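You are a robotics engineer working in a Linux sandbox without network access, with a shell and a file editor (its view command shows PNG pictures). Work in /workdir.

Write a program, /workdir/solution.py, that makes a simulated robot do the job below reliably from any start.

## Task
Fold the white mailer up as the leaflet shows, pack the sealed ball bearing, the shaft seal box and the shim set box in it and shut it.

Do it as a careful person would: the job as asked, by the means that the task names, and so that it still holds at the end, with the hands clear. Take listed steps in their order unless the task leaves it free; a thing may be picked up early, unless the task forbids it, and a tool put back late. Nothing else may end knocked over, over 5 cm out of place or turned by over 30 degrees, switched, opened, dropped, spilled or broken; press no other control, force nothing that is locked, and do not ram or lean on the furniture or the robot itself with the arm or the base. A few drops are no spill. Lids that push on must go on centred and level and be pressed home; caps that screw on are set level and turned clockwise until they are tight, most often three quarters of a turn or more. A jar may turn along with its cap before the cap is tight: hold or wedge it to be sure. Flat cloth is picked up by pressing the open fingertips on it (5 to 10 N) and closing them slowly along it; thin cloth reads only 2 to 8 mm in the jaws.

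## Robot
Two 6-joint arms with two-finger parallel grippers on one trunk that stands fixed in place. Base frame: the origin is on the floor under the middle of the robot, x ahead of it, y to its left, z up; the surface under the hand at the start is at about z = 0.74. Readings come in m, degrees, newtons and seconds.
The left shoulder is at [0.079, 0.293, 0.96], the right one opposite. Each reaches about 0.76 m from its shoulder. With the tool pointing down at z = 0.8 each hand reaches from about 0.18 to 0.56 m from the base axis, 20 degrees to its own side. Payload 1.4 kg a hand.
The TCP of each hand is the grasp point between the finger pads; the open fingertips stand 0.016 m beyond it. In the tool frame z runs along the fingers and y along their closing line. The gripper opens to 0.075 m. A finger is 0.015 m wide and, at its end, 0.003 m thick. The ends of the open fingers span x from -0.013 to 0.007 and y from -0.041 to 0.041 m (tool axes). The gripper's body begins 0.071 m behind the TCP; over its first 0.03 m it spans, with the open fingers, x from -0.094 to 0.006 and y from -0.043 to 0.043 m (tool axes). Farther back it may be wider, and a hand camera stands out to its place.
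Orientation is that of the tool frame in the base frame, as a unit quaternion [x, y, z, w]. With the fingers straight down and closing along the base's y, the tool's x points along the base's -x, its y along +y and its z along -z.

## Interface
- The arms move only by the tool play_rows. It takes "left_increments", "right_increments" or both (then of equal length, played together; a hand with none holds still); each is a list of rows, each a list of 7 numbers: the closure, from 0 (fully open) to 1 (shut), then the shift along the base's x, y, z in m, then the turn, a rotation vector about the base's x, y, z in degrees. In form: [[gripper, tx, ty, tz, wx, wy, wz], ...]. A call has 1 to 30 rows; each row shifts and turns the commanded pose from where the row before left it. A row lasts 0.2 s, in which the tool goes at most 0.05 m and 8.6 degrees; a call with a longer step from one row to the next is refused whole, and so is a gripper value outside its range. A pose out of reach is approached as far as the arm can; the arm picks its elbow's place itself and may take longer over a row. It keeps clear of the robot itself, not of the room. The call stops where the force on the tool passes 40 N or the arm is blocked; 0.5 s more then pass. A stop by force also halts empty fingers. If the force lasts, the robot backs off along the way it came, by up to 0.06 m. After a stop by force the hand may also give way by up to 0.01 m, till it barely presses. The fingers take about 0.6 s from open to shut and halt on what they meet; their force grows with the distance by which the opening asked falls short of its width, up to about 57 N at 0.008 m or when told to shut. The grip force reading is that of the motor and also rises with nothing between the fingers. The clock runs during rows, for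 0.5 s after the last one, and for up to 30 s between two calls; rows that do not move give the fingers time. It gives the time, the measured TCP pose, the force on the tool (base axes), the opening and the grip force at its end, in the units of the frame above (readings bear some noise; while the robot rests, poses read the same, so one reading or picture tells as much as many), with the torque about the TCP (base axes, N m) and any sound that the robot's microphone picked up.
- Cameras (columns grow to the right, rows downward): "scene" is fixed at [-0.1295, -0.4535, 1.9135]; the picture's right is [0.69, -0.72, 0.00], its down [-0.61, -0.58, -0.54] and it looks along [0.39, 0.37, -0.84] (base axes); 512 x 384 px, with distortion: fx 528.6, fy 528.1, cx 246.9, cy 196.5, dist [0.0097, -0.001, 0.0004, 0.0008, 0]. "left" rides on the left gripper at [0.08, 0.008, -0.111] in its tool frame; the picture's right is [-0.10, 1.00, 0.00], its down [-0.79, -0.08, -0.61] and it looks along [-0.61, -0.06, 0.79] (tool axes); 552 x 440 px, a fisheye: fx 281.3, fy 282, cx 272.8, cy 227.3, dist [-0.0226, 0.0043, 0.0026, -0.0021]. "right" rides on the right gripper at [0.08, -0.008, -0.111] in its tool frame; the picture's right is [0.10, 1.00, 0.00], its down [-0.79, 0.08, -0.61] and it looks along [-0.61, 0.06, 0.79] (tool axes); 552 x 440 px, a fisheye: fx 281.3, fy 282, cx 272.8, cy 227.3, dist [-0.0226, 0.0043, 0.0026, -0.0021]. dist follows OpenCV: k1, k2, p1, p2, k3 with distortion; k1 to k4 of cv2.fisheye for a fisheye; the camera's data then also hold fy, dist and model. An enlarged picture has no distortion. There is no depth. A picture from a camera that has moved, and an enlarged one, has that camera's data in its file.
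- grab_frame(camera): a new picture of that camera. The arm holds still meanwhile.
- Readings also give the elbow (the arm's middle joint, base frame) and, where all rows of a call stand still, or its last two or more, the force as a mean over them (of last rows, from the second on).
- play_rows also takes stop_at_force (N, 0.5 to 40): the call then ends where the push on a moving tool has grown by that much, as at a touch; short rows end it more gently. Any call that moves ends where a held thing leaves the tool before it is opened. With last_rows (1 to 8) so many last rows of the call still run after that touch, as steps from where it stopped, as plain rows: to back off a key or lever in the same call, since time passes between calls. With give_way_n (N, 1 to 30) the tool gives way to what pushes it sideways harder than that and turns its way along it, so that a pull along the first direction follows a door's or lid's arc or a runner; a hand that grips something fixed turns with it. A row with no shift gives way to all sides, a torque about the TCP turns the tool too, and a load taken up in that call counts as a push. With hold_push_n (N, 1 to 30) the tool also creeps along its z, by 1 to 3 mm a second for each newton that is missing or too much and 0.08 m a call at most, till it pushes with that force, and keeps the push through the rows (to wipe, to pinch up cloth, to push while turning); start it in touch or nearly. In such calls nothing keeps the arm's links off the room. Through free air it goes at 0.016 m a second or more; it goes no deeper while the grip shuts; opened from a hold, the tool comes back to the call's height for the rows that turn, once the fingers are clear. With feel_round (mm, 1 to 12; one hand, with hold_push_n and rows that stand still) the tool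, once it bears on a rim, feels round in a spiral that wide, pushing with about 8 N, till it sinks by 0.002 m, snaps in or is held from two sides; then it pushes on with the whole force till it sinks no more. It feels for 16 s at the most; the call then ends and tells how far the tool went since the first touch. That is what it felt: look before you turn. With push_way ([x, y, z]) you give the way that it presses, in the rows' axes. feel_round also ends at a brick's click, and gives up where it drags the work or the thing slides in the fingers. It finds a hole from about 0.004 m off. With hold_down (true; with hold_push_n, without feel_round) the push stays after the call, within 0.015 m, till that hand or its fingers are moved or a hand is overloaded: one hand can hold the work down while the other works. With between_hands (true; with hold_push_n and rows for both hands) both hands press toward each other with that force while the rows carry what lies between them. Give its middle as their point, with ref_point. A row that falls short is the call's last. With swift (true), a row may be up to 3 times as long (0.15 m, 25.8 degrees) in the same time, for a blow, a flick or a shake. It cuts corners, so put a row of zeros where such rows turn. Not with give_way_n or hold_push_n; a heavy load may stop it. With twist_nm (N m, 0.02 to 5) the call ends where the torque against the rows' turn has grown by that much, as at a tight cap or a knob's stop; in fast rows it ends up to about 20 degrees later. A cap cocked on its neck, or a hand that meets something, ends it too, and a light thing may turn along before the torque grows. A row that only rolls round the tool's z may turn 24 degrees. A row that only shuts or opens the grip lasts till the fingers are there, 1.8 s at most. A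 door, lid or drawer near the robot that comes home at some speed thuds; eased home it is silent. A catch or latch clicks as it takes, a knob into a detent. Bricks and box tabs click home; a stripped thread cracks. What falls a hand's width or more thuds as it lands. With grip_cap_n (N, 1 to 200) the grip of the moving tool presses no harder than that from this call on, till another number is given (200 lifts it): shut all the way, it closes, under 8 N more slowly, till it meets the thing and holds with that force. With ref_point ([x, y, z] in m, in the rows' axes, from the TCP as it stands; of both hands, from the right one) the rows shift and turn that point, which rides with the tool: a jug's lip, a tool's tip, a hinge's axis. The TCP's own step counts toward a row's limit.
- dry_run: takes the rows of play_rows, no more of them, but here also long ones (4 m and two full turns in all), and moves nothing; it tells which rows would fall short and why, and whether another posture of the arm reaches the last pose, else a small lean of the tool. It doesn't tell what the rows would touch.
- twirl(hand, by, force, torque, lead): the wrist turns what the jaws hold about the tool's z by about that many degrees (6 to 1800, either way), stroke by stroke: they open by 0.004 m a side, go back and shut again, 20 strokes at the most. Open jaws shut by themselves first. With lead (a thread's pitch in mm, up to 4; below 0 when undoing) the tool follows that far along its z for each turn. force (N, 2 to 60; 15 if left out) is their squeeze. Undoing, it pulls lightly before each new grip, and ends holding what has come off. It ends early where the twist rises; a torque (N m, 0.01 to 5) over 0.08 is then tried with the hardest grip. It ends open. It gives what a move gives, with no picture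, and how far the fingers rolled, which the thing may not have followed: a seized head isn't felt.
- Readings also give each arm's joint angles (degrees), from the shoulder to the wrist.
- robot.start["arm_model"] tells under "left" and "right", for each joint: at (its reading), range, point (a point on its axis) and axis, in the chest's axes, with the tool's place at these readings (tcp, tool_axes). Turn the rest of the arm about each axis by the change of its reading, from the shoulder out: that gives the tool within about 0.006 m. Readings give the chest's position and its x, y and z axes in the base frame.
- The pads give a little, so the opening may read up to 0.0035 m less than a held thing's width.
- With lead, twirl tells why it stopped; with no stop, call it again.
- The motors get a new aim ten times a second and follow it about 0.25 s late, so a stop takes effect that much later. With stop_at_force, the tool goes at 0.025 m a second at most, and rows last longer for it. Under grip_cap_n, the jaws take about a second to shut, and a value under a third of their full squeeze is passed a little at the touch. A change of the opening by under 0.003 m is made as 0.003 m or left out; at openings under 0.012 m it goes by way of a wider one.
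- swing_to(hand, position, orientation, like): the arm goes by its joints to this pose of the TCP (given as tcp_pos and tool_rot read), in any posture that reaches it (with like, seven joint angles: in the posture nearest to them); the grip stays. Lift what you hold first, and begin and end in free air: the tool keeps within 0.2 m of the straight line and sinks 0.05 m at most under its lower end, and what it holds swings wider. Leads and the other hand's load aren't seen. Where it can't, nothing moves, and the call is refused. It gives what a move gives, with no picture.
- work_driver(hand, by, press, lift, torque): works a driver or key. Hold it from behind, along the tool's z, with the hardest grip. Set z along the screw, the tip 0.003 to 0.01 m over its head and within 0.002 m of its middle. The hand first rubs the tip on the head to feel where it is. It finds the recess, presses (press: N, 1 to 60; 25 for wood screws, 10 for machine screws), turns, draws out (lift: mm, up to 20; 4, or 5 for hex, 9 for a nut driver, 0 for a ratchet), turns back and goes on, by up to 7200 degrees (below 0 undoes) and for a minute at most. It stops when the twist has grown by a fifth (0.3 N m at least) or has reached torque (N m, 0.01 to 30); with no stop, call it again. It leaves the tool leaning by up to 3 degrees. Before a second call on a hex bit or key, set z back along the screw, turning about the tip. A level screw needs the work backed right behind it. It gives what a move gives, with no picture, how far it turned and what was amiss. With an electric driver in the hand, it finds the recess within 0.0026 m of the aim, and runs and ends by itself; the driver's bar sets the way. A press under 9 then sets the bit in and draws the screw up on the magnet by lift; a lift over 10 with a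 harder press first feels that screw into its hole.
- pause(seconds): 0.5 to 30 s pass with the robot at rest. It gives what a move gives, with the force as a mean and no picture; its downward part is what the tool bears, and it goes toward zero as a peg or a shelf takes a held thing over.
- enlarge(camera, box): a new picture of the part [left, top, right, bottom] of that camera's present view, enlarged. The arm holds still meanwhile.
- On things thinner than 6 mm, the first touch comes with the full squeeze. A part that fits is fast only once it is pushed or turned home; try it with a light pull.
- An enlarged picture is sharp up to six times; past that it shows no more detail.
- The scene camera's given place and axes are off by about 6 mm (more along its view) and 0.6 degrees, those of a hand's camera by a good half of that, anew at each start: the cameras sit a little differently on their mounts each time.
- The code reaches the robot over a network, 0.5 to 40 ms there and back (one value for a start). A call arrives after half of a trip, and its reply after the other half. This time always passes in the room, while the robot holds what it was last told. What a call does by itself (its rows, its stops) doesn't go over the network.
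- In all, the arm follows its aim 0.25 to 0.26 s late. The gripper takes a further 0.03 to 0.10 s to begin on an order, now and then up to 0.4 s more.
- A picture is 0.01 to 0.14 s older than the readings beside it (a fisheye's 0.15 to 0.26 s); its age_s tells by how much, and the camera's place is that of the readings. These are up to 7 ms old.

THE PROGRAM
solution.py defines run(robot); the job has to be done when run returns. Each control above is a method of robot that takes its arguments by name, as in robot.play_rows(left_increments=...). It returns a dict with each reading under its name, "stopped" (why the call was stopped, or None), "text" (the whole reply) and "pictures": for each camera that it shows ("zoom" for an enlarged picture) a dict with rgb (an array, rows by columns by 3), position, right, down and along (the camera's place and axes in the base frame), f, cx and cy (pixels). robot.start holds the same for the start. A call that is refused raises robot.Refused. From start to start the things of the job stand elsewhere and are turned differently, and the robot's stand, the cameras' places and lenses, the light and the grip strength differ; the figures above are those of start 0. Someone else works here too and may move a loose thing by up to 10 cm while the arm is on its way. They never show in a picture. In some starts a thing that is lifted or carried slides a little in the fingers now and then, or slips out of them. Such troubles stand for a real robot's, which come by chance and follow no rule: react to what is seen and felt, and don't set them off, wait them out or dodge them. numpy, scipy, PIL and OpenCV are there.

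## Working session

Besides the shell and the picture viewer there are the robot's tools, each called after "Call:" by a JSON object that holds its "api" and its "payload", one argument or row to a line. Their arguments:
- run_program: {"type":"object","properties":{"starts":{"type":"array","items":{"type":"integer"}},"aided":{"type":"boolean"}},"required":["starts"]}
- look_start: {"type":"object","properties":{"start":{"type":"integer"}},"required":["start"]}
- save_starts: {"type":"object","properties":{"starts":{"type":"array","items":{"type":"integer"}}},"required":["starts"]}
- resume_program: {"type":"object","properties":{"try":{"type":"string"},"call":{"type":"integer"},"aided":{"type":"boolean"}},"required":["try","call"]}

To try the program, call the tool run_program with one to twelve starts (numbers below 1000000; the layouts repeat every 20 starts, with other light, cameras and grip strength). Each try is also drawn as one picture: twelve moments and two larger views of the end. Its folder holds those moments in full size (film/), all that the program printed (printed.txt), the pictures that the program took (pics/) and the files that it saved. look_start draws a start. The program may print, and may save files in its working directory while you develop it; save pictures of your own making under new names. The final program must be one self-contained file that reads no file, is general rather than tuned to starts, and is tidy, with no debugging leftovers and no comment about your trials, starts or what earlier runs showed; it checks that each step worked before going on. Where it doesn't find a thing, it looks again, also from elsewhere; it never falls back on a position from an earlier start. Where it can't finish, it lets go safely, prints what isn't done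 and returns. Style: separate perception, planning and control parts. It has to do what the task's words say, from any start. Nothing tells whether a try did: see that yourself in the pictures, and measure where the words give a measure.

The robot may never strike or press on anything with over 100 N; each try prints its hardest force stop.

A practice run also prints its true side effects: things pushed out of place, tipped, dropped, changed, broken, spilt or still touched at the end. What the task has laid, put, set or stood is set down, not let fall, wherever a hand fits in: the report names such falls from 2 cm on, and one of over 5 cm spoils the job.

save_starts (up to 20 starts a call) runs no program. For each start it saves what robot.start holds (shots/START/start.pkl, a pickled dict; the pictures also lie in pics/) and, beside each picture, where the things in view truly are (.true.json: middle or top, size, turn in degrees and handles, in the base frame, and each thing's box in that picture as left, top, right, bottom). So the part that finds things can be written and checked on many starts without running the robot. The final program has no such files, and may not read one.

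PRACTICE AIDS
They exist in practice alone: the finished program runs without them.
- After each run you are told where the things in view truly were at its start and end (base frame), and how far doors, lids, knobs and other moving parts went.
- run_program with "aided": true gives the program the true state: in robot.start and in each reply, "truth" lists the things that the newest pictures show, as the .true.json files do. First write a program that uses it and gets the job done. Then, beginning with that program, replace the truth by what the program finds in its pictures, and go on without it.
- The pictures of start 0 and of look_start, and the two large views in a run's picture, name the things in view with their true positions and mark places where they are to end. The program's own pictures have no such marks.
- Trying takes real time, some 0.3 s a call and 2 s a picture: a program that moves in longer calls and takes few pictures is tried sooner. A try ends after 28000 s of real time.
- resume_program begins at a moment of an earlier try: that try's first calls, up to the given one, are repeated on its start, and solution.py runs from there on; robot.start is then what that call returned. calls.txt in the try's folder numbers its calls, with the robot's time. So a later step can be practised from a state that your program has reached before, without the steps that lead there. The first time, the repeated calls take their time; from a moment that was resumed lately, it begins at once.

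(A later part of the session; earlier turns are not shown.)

View /workdir/tmp/a.png

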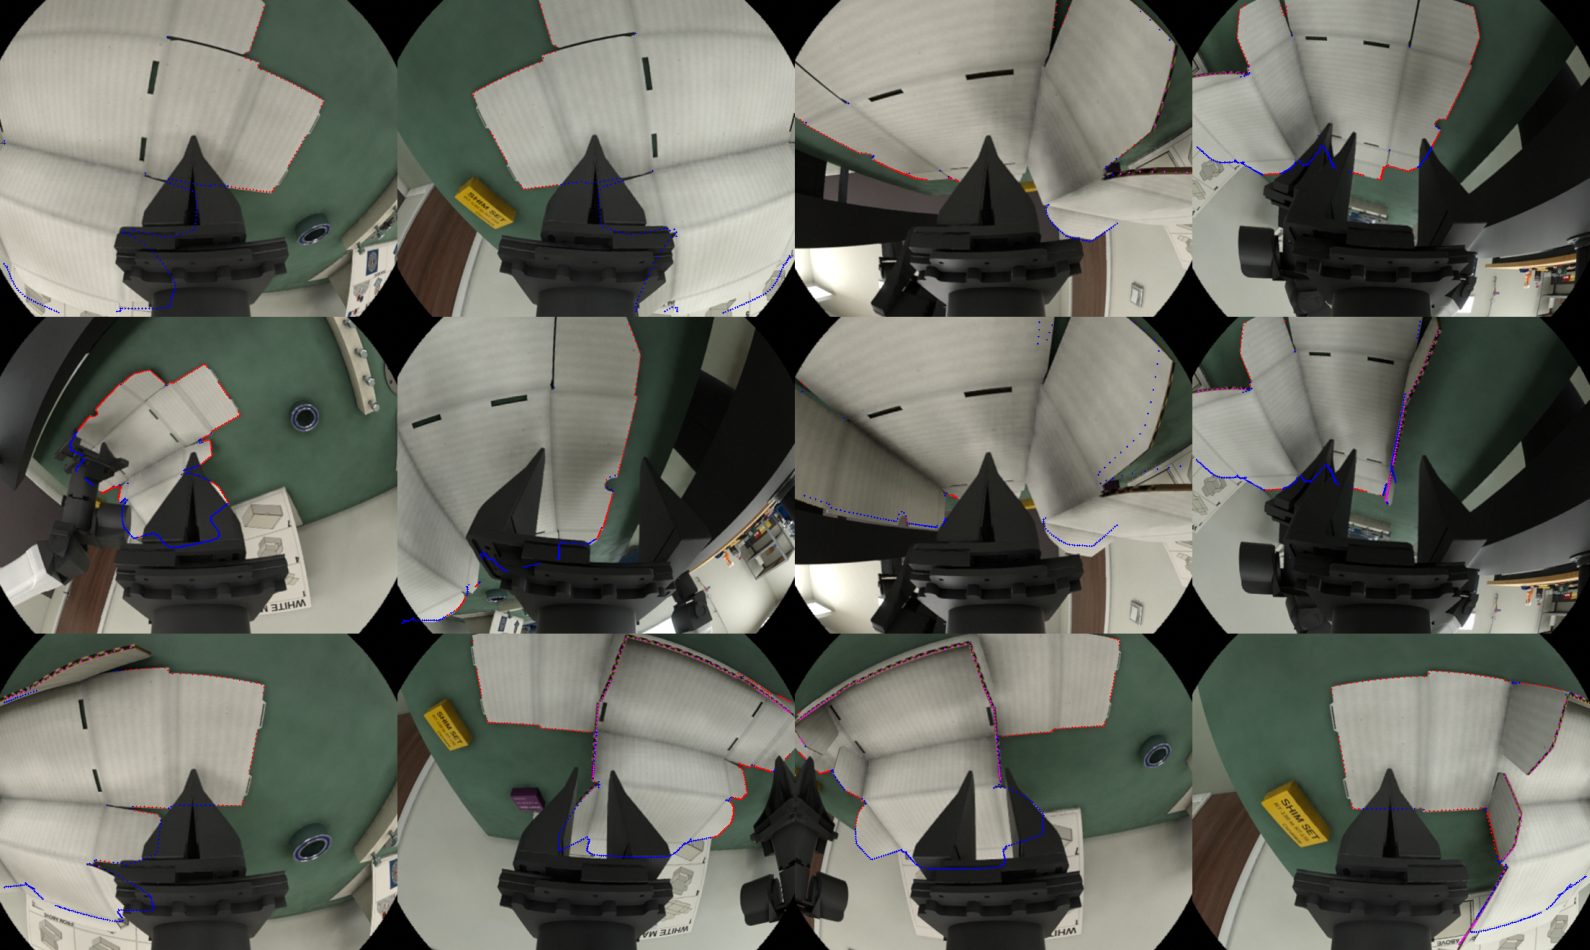

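```bash
cd /workdir && ls && wc -l src/*.py lab.py exp.py sim.py && cat src/a_geometry.py
```

```text
__pycache__
ck
dev.py
exp.py
lab.py
model.py
pics
pics.py
runs
shots
show.py
sim.py
solution.py
src
start0
tmp
  254 src/a_geometry.py
  271 src/b_sight.py
  216 src/c_plan.py
  200 src/d_arms.py
   44 src/e_eyes.py
  140 src/f_job.py
  102 lab.py
   28 exp.py
  148 sim.py
 1403 total
"""Folds the white mailer, packs the three parts in it and shuts it.

The file has four parts: geometry, perception, planning and control.
Poses are 4 x 4 matrices in metres. Places on the mailer are in millimetres in its own frame:
the origin is under the middle of its floor, u runs toward the lid, v to the left and z up.
"""
import copy
import re
from collections import namedtuple

import cv2
import numpy as np
from scipy.optimize import least_squares
from scipy.spatial.transform import Rotation

# ======================================================================================
# Geometry
# ======================================================================================

HANDS = ("left", "right")
OTHER = {"left": "right", "right": "left"}
SIGN = {"left": 1, "right": -1}
MM = 1e-3
TABLE = 0.74
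TIP = (1, 0, 16)


def unit(v):
    v = np.asarray(v, float)
    return v / np.linalg.norm(v)


def exp_rot(vector):
    return cv2.Rodrigues(np.asarray(vector, float).reshape(3))[0]


def log_rot(rot):
    return Rotation.from_matrix(rot).as_rotvec()


def rot_x(degrees):
    return exp_rot([np.radians(degrees), 0, 0])


def rot_y(degrees):
    return exp_rot([0, np.radians(degrees), 0])


def rot_z(degrees):
    return exp_rot([0, 0, np.radians(degrees)])


def sind(degrees):
    return np.sin(np.radians(degrees))


def cosd(degrees):
    return np.cos(np.radians(degrees))


def pose(rot=np.eye(3), place=(0, 0, 0)):
    out = np.eye(4)
    out[:3, :3], out[:3, 3] = rot, place
    return out


def inverse(p):
    return pose(p[:3, :3].T, -p[:3, :3].T @ p[:3, 3])


def apply(p, points):
    return np.asarray(points, float) @ p[:3, :3].T + p[:3, 3]


def blend(a, b, t):
    rot = exp_rot(t * log_rot(b[:3, :3] @ a[:3, :3].T)) @ a[:3, :3]
    return pose(rot, a[:3, 3] * (1 - t) + b[:3, 3] * t)


def apart(a, b):
    """The distance (m) and the angle (degrees) between two poses."""
    return np.linalg.norm(b[:3, 3] - a[:3, 3]), np.degrees(np.linalg.norm(log_rot(b[:3, :3] @ a[:3, :3].T)))


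def nearest_rotation(matrix):
    u, _, vt = np.linalg.svd(matrix)
    return u @ vt


def heading(p):
    return np.degrees(np.arctan2(p[1, 0], p[0, 0]))


def spaced(start, end, step):
    """Evenly spaced values after start, up to and with end."""
    return np.linspace(start, end, max(1, int(np.ceil(abs(end - start) / step))) + 1)[1:]


# ---- The arms

JOINTS = [0, 1, 3, 4, 5, 6]
STIFFNESS = np.array([75, 75, 75, 10, 10, 10.0])
FRICTION = np.radians([0.42, 0.6, 0.75, 0.95, 1.05, 0.75])
GEAR_FRICTION = np.radians([0.06, 0.1, 0.06, 0.2, 0.2, 0.2])
DROOP = np.radians([0, 0.026, 0.025, 0, 0, 0])
FLEX = np.radians([0.03, 0.03, 0.08, 1.0, 1.0, 0.8])
STRAIGHT_ELBOW = np.radians(25)


class Chain:
    """The kinematics of one arm."""

    def __init__(self, model, chest):
        self.home = np.radians(np.array(model["at"])[JOINTS])
        self.limits = np.radians(np.array(model["range"])[JOINTS])
        self.limits[2, 0] = max(self.limits[2, 0], STRAIGHT_ELBOW)
        self.points = np.array(model["point"])[JOINTS] + chest
        self.axes = np.array([unit(model["axis"][j]) for j in JOINTS])
        self.tool = pose(nearest_rotation(np.array(model["tool_axes"]).T), np.array(model["tcp"]) + chest)

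    def links(self, q):
        """The tool's pose, and a point on each joint's axis with that axis."""
        rot, shift = np.eye(3), np.zeros(3)
        points, axes = np.empty((6, 3)), np.empty((6, 3))
        for j in range(6):
            points[j], axes[j] = rot @ self.points[j] + shift, rot @ self.axes[j]
            rot = rot @ exp_rot(self.axes[j] * (q[j] - self.home[j]))
            shift = points[j] - rot @ self.points[j]
        return pose(rot, shift) @ self.tool, points, axes

    def forward(self, q):
        return self.links(q)[0]

    def jacobian(self, q):
        tool, points, axes = self.links(q)
        return tool, np.vstack([np.cross(axes, tool[:3, 3] - points).T, axes.T])

    def solve(self, goal, q):
        """The joint angles near q that come closest to the goal, and how far they miss it."""
        weight = np.array([1, 1, 1, 0.2, 0.2, 0.2])
        low, high = self.limits[:, 0] + 0.04, self.limits[:, 1] - 0.04
        for _ in range(40):
            tool, jac = self.jacobian(q)
            miss = np.r_[goal[:3, 3] - tool[:3, 3], log_rot(goal[:3, :3] @ tool[:3, :3].T)] * weight
            if np.linalg.norm(miss) < 3e-5:
                break
            jac = jac * weight[:, None]
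            step = np.linalg.solve(jac.T @ jac + 1e-5 * np.eye(6), jac.T @ miss)
            held = ((q <= low) & (step < 0)) | ((q >= high) & (step > 0))
            if held.any():
                jac = jac * ~held
                step = np.linalg.solve(jac.T @ jac + 1e-5 * np.eye(6), jac.T @ miss)
            q = np.clip(q + step * min(1, 0.4 / max(1e-9, abs(step).max())), low, high)
        return q, np.linalg.norm(miss)

    def torques(self, q, load):
        """The torques on the joints from the arm's weight, and those with which the tool exerts a load."""
        tool, points, axes = self.links(q)
        centres = np.array([points[0], (points[1] + points[2]) / 2, (points[2] + points[3]) / 2,
                            points[3], points[4], apply(tool, [-0.04, 0, -0.1])])
        masses = np.array([0, 1.5, 1.0, 0.45, 0.4, 0.7])
        outer = np.cumsum(masses[::-1])[::-1]
        lever = np.cumsum((centres * masses[:, None])[::-1], 0)[::-1] - outer[:, None] * points
        weight = 9.81 * (lever[:, 0] * axes[:, 1] - lever[:, 1] * axes[:, 0])
        return weight, np.cross(axes, tool[:3, 3] - points) @ load[:3] + axes @ load[3:]

    def sag(self, q, load=np.zeros(6)):
        """How far each joint bends beyond its reading."""
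        weight, work = self.torques(q, load)
        return FLEX * (weight - work)


class Errors:
    """How an arm truly differs from its readings: at its joints, its foot, its tool and its camera (degrees, mm)."""

    DOUBT = np.array([0.7, 0.7, 0.7, 2.5, 2.5, 2.5] + [10, 10, 5, 0.3, 1] + [1, 1, 2] + [2.5] * 3 + [0.35] * 3)

    def __init__(self, chain, x=0 * DOUBT):
        self.chain = chain
        self.joints = np.radians(x[:6])
        self.foot = pose(exp_rot(np.radians([*x[9:11], 0])), chain.points[0] + x[6:9] * MM) @ pose(place=-chain.points[0])
        self.tool = pose(place=x[11:14] * MM)
        self.camera = pose(exp_rot(np.radians(x[17:])), x[14:17] * MM)

    def true_pose(self, q, sag):
        return self.foot @ self.chain.forward(q + self.joints + sag) @ self.tool

    def joints_for(self, goal, near, sag):
        q, miss = self.chain.solve(inverse(self.foot) @ goal @ inverse(self.tool), near + self.joints + sag)
        return q - self.joints - sag, miss


def read_pose(reply, hand):
    return pose(Rotation.from_quat(reply[hand + "_tool_rot"]).as_matrix(), reply[hand + "_tcp_pos"])


def read_joints(reply, hand):
    return np.radians(np.array(reply[hand + "_joint angles"])[JOINTS])


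# ---- The mailer: its panels as they lie in the flat blank (mm)

CARD = 2.6
Panel = namedtuple("Panel", "parent hinge axis outline")


def mirrored(outline):
    return [(u, -v) for u, v in outline][::-1]


def make_panels():
    ear = [(64.6, 94.8), (122, 94.8), (120.1, 127.5), (106, 152.3), (69, 152.3), (64.6, 148.2)]
    wing = [(127.2, 86.8), (237.4, 86.8), (218.3, 140.7), (176.6, 140.7), (161.8, 132), (150.8, 124.2),
            (139.6, 114.2), (132.6, 105.2), (128.4, 96.2)]
    front = [(-61.5, 95), (-124.2, 95), (-124.2, 11.5), (-119, 10.2), (-115, 6.4), (-113.3, 0.5)]
    tuck = [(300.6, 60.6), (298.8, 69.2), (293.8, 76.6), (286.6, 81.2), (278.4, 82.7), (244, 82.7)]
    panels = {
        "floor": Panel(None, None, None, [(-61.5, -98.3), (61.5, -98.3), (61.5, 98.3), (-61.5, 98.3)]),
        "front wall": Panel("floor", (-61.5, 0), (0, 1), front + mirrored(front)),
        "back wall": Panel("floor", (61.5, 0), (0, -1), [(61.5, -95), (124.8, -95), (124.8, 95), (61.5, 95)]),
        "lid": Panel("back wall", (124.8, 0), (0, -1), [(124.8, -87.3), (244, -87.3), (244, 87.3), (124.8, 87.3)]),
        "tuck": Panel("lid", (244, 0), (0, -1), tuck + mirrored(tuck)),
    }
    for side, sign in SIGN.items():
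        for name, parent, hinge, outline in (
                ("front ear", "front wall", 94.8, [(-u, v) for u, v in ear][::-1]),
                ("back ear", "back wall", 94.8, ear),
                ("outer wall", "floor", 98.3,
                 [(-61.5, 98.3), (61.5, 98.3), (62.8, 104.5), (62.8, 161.4), (-62.8, 161.4), (-62.8, 104.5)]),
                ("wall top", side + " outer wall", 161.4, [(-58.6, 161.4), (58.6, 161.4), (58.5, 168), (-58.5, 168)]),
                ("inner wall", side + " wall top", 168, [(-58.5, 168), (58.5, 168), (55.8, 228.9), (-55.8, 228.9)]),
                ("lid wing", "lid", 86.8, wing)):
            panels[side + " " + name] = Panel(parent, (0, sign * hinge), (sign, 0),
                                              outline if sign > 0 else mirrored(outline))
    return panels


PANELS = make_panels()


def hinge_pose(name, angle):
    panel = PANELS[name]
    if panel.parent is None:
        return np.eye(4)
    rot = exp_rot(np.radians(angle) * np.array([*panel.axis, 0.0]))
    hinge = np.array([*panel.hinge, CARD / 2]) * MM
    return pose(rot, hinge - rot @ hinge)


def panel_pose(name, angles):
    """Takes points of the flat blank to where a panel carries them at these fold angles."""
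    if name is None:
        return np.eye(4)
    return panel_pose(PANELS[name].parent, angles) @ hinge_pose(name, angles.get(name, 0))
```

```bash
cd /workdir && cat src/b_sight.py
```

```text
# ======================================================================================
# Perception
# ======================================================================================


def camera_pose(picture):
    return pose(nearest_rotation(np.column_stack([picture[k] for k in ("right", "down", "along")])), picture["position"])


def white_of(picture):
    """The colour that white card has in a camera."""
    low = picture["rgb"].min(2)
    return np.median(picture["rgb"][low >= np.percentile(low, 90)], 0).astype(np.float32)


def read_at(image, pixels):
    flat = pixels.reshape(len(pixels), -1, 2).astype(np.float32)
    return cv2.remap(image, flat, None, cv2.INTER_LINEAR).reshape(pixels.shape[:-1])


class View:
    """A hand camera's picture, sorted into card, table and the brown of cut edges."""

    def __init__(self, picture, place, white):
        self.place = place
        self.focal = np.array([picture["f"], picture.get("fy", picture["f"])])
        self.centre = np.array([picture["cx"], picture["cy"]])
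        self.fisheye = picture["dist"] if picture.get("model") == "fisheye" else None
        self.colour = cv2.GaussianBlur(picture["rgb"].astype(np.float32), (0, 0), 0.7) / white
        red, green, blue = self.colour.transpose(2, 0, 1)
        high, low = self.colour.max(2), self.colour.min(2)
        self.light = (red + blue) / 2
        self.table = ((green - red > 0.07 * (green + red) + 0.01) & (green > blue)).astype(np.float32)
        self.card = ((high - low < 0.14 * high) & (low > 0.42)).astype(np.float32) * (1 - self.table)
        self.brown = cv2.morphologyEx(np.maximum(red - blue, 0) * (red > green), cv2.MORPH_TOPHAT, np.ones((13, 13)))
        self.near_brown = cv2.dilate((self.brown > 0.09).astype(np.float32), np.ones((5, 5)))

    def placed(self, place):
        view = copy.copy(self)
        view.place = place
        return view

    def project(self, points):
        """The pixels of points in the base frame."""
        x = apply(inverse(self.place), points)
        if self.fisheye is None:
            return x[..., :2] / np.maximum(x[..., 2:], 1e-3) * self.focal + self.centre
        radius = np.linalg.norm(x[..., :2], axis=-1, keepdims=True) + 1e-12
        angle = np.minimum(np.arctan2(radius, x[..., 2:]), 1.5)
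        bent = angle * np.polyval([*self.fisheye[::-1], 1], angle ** 2)
        return x[..., :2] / radius * bent * self.focal + self.centre

    def from_above(self, image, xs, ys, z):
        """An image laid out on a level plane, with a row for each x and a column for each y."""
        grid = np.stack([*np.meshgrid(xs, ys, indexing="ij"), np.full((len(xs), len(ys)), z)], -1)
        return cv2.remap(image, self.project(grid).astype(np.float32), None, cv2.INTER_LINEAR)


class Outline:
    """Points along the edges of all panels, and which of them a camera sees."""

    NAMES = list(PANELS)
    CORNER = np.array([-140.0, -245.0])

    def __init__(self):
        self.labels = np.full((900, 980), 255, np.uint8)
        for index, panel in enumerate(PANELS.values()):
            cv2.fillPoly(self.labels, [((np.array(panel.outline) - self.CORNER)[:, ::-1] * 32).astype(np.int32)], index, shift=4)
        samples = [sample for index in range(len(PANELS)) for sample in self.along(index)]
        self.panel, self.point, self.normal, self.cut = map(np.array, zip(*samples))

    def label(self, uv):
        cells = np.clip(np.nan_to_num((uv - self.CORNER) * 2 + 0.5), 0, np.array(self.labels.shape) - 1).astype(int)
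        return self.labels[cells[..., 0], cells[..., 1]]

    def along(self, index):
        name = self.NAMES[index]
        corners = np.array(PANELS[name].outline)
        joined = [i for i, other in enumerate(self.NAMES) if name == PANELS[other].parent or other == PANELS[name].parent]
        sense = np.sign(cv2.contourArea(corners.astype(np.float32), True))
        for a, b in zip(corners, np.roll(corners, -1, 0)):
            count, normal = int(np.linalg.norm(b - a) / 4), unit([b[1] - a[1], a[0] - b[0]]) * sense
            for t in (np.arange(count) + 0.5) / count:
                u, v = point = a + t * (b - a)
                if abs(v) < 228 or not 17 < abs(u) < 47:
                    yield index, np.r_[point, CARD / 2] * MM, np.r_[normal, 0], self.label(point + normal) not in joined

    def poses(self, frame, angles):
        found = {None: frame}
        for name, panel in PANELS.items():
            found[name] = found[panel.parent] @ hinge_pose(name, angles.get(name, 0))
        return np.array([found[name] for name in PANELS])

    def depth(self, poses, eye, points):
        """Where the lines from the eye to these points (at 1) first meet a panel."""
        nearest = np.full(len(points), np.inf)
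        for index, place in enumerate(poses):
            start, rays = apply(inverse(place), eye) / MM, (points - eye) @ place[:3, :3] / MM
            t = (CARD * (start[2] > CARD / 2) - start[2]) / (rays[:, 2] + 1e-12)
            hit = (t > 0) & (self.label(start[:2] + t[:, None] * rays[:, :2]) == index)
            nearest = np.where(hit, np.minimum(nearest, t), nearest)
        return nearest

    def seen(self, view, frame, angles):
        """The visible cut edges and rims against the table, with their pixels and the way out of the panel."""
        poses, eye = self.poses(frame, angles), view.place[:3, 3]
        rots = poses[self.panel, :3, :3]
        middle = np.einsum("nij,nj->ni", rots, self.point) + poses[self.panel, :3, 3]
        normal, up = np.einsum("nij,nj->ni", rots, self.normal), rots[:, :, 2]
        rays = middle - eye
        pixel = np.linalg.norm(rays, axis=1) / view.focal[0]
        rays /= np.linalg.norm(rays, axis=1, keepdims=True)
        side = np.cross(rays, np.cross(normal, up))
        length = np.linalg.norm(side, axis=1)
        side *= (np.sign((side * normal).sum(1)) / (length + 1e-9))[:, None]
        cut = self.cut & ((rays * normal).sum(1) < 0) & (CARD * MM * abs((side * up).sum(1)) > 1.3 * pixel)
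        rise = np.where(cut, 0, -np.sign((rays * up).sum(1)) * CARD / 2 * MM)
        place, out = middle + rise[:, None] * up, np.maximum(3.5 * pixel, 3 * MM)[:, None] * side
        inside, outside, face = np.split(self.depth(poses, eye, np.vstack([place - out, place + out, middle + MM * normal])), 3)
        rim = np.isinf(outside) & (abs(inside - 1) < 0.08) & ((side * normal).sum(1) > 0.25)
        pixels = view.project(place)
        keep = np.where(cut, face > 0.99, rim) & (length > 0.35)
        keep &= ((pixels > 5) & (pixels < np.array(view.light.shape[::-1]) - 6)).all(1)
        along = view.project(place + MM * np.cross(normal, up)) - pixels
        way = along[:, ::-1] * [1, -1] / (np.linalg.norm(along, axis=1, keepdims=True) + 1e-9)
        way *= np.sign(((view.project(place + out) - pixels) * way).sum(1))[:, None]
        local = self.point + rise[:, None] * [0, 0, 1]
        return Edges(*(part[keep] for part in (self.panel, local, cut, pixels, way)))


Edges = namedtuple("Edges", "panel point cut pixels way")
Fit = namedtuple("Fit", "frame angles spread matched")
OUTLINE = Outline()


def match(view, edges, reach):
    """How far (pixels) along its way the picture has each edge, and whether it has it at all."""
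    steps = np.arange(-reach - 3, reach + 3.1, 0.5)
    pixels = edges.pixels[:, None] + edges.way[:, None] * steps[:, None]
    beside = 1.5 * edges.way[:, None, ::-1] * [1, -1]
    light, card, table = (read_at(image, pixels) for image in (view.light, view.card, view.table))
    brown = sum(read_at(view.brown, pixels + k * beside) for k in (-1, 0, 1)) / 3
    rims = (light[:, 4:-8] - light[:, 8:-4]) * (card[:, :-12] > 0.5) * (table[:, 12:] > 0.5)
    cuts = (brown[:, 4:-8] + brown[:, 6:-6] + brown[:, 8:-4]) / 2
    answer, steps = np.where(edges.cut[:, None], cuts, rims), steps[6:-6]
    best = np.argmax(answer * (1 - 0.5 * abs(steps) / reach), 1)
    near = abs(steps - steps[best, None]) <= 2.5
    peak = (answer * near).max(1)
    weight = np.maximum(answer - 0.6 * peak[:, None], 0) * near + 1e-12
    return weight @ steps / weight.sum(1), (peak > 0.09) & (abs(steps[best]) < reach)


def agreement(view, frame, angles):
    """For each panel, the number of its edge points that the picture bears out, less those that it denies."""
    edges = OUTLINE.seen(view, frame, angles)
    if not len(edges.panel):
        return np.zeros(len(PANELS))
    inside, outside = edges.pixels - 3 * edges.way, edges.pixels + 3 * edges.way
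    rims = read_at(view.card, inside) * read_at(view.table, outside) - read_at(view.table, inside)
    brown = read_at(view.near_brown, edges.pixels)
    cuts = brown - 0.7 * (1 - brown) * (read_at(view.card, edges.pixels) + read_at(view.table, edges.pixels))
    return np.bincount(edges.panel, np.where(edges.cut, cuts, rims), len(PANELS))


def fit(view, frame, angles, doubts, level=(1.5, 0.3), reaches=(14, 9, 5, 3, 2)):
    """Fits the mailer's pose and fold angles to a picture.

    doubts says by how many degrees some angles may be off; level, how far (mm, degrees) the pose may leave the table."""
    names = list(doubts)
    prior = 1 / np.array([20, 20, level[0], level[1], level[1], 6, *doubts.values()]) ** 2

    def state(x):
        return (frame @ pose(exp_rot(np.radians(x[3:6])), x[:3] * MM),
                {**angles, **{name: angles.get(name, 0) + change for name, change in zip(names, x[6:])}})

    def offsets(x, edges):
        poses = OUTLINE.poses(*state(x))[edges.panel]
        places = np.einsum("nij,nj->ni", poses[:, :3, :3], edges.point) + poses[:, :3, 3]
        return ((view.project(places) - edges.pixels) * edges.way).sum(1)

    x, information, matched = np.zeros(len(prior)), np.diag(prior), 0
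    for reach in reaches:
        edges = OUTLINE.seen(view, *state(x))
        if len(edges.panel) < 10:
            break
        shift, found = match(view, edges, reach)
        slopes = np.column_stack([offsets(x + 0.01 * step, edges) / 0.01 for step in np.eye(len(x))])
        move = np.zeros(len(x))
        for width in (1, 0.5, 0.25, 0.25):
            weight = 0.3 * found / (1 + ((slopes @ move - shift) / (width * reach)) ** 2) ** 2
            information = slopes.T @ (slopes * weight[:, None]) + np.diag(prior)
            move = np.linalg.solve(information, slopes.T @ (weight * shift) - prior * x)
        x, matched = x + move, int((found & (abs(slopes @ move - shift) < 1)).sum())
    return Fit(*state(x), np.sqrt(np.diag(np.linalg.inv(information))), matched)


def find_blank(view, height):
    """The pose of the flat blank that agrees best with a picture, and how well it does."""
    cell = 4
    xs, ys = np.arange(-200, 1000, cell) * MM, np.arange(-750, 750, cell) * MM
    ground = view.from_above(view.card - view.table, xs, ys, height)
    span = np.arange(-330, 331, cell)
    grid, best = np.stack(np.meshgrid(span, span, indexing="ij"), -1), (-1, None)
    for yaw in range(-90, 91, 3):
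        shape = (OUTLINE.label(grid @ rot_z(yaw)[:2, :2]) < 255).astype(np.float32)
        shape = cv2.morphologyEx(shape, cv2.MORPH_CLOSE, np.ones((3, 3)))
        pattern = 2.5 * shape - 1.5 * cv2.dilate(shape, np.ones((13, 13)))
        scores = cv2.matchTemplate(ground, pattern.astype(np.float32), cv2.TM_CCORR) / abs(pattern).sum()
        row, column = np.unravel_index(scores.argmax(), scores.shape)
        if scores.max() > best[0]:
            best = scores.max(), pose(rot_z(yaw), [xs[row] + 330 * MM, ys[column] + 330 * MM, height])
    return best[::-1]


def find_tip(view, near):
    """The pixel of a dark fingertip's apex against an even, lighter ground, or None."""
    left, top = np.round(near).astype(int) - [16, 16]
    patch = cv2.resize(view.colour[top:top + 36, left:left + 33, 1], None, fx=4, fy=4, interpolation=cv2.INTER_CUBIC)
    ground, finger = np.percentile(patch[:24], 20), np.percentile(patch, 2)
    labels = cv2.connectedComponents((patch < (ground + finger) / 2).astype(np.uint8))[1]
    if ground < 1.5 * finger or not labels[-1].any():
        return None
    rows, columns = np.nonzero(labels == np.bincount(labels[-1][labels[-1] > 0]).argmax())
    apex = np.array([columns[rows < rows.min() + 12].mean(), rows.min() - 0.5])
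    above = patch[max(rows.min() - 24, 0):max(rows.min() - 8, 1), max(int(apex[0]) - 24, 0):int(apex[0]) + 24]
    slim = np.ptp(columns[rows < rows.min() + 24]) < 48
    return (apex - 1.5) / 4 + [left, top] if slim and rows.min() > 8 and abs(above / ground - 1).max() < 0.25 else None


Sighting = namedtuple("Sighting", "hand q sag mount blank")
APEXES = np.array([(7, -39.3, 16), (7, 39.3, 16)]) * MM


def calibrate(chains, sightings, tips, frame):
    """The errors of both arms and the blank's pose that explain the pictures of the blank and of the fingertips.

    tips holds for each hand a view placed in the tool's frame and the pixels of its two apexes."""
    def state(x):
        errors = {hand: Errors(chains[hand], part * Errors.DOUBT) for hand, part in zip(HANDS, np.split(x[3:], 2))}
        return errors, pose(rot_z(heading(frame) + 5 * x[2]), [*frame[:2, 3] + 30 * MM * x[:2], TABLE])

    def misses(x):
        errors, blank = state(x)
        found = [x]
        for s in sightings:
            felt = errors[s.hand].true_pose(s.q, s.sag)
            seen = blank @ inverse(s.mount @ errors[s.hand].camera @ s.blank)
            found += [apply(felt - seen, np.array(TIP) * MM) / MM, log_rot(felt[:3, :3] @ seen[:3, :3].T) / np.radians(0.2)]
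        for hand, (view, pixels) in tips.items():
            apexes = apply(view.place @ inverse(view.place @ errors[hand].camera), APEXES)
            found.append(np.nan_to_num(view.project(apexes) - pixels).ravel() / 0.6)
        return np.concatenate(found)

    first = least_squares(misses, np.zeros(3 + 2 * len(Errors.DOUBT)), max_nfev=6)
    best = least_squares(misses, first.x, loss="soft_l1", f_scale=2, max_nfev=6)
    return *state(best.x), np.sqrt(np.mean(best.fun[len(best.x):] ** 2))


def carried_by(name):
    """Which panels move when this one folds."""
    def hangs(other):
        return other is not None and (other == name or hangs(PANELS[other].parent))
    return np.array([hangs(other) for other in PANELS])


def best_angle(view, frame, angles, name, choices):
    """The angle of a panel that a picture bears out best, and the number of edge points that speak for it."""
    scores = [agreement(view, frame, {**angles, name: angle})[carried_by(name)].sum() for angle in choices]
    return choices[int(np.argmax(scores))], max(scores)
```

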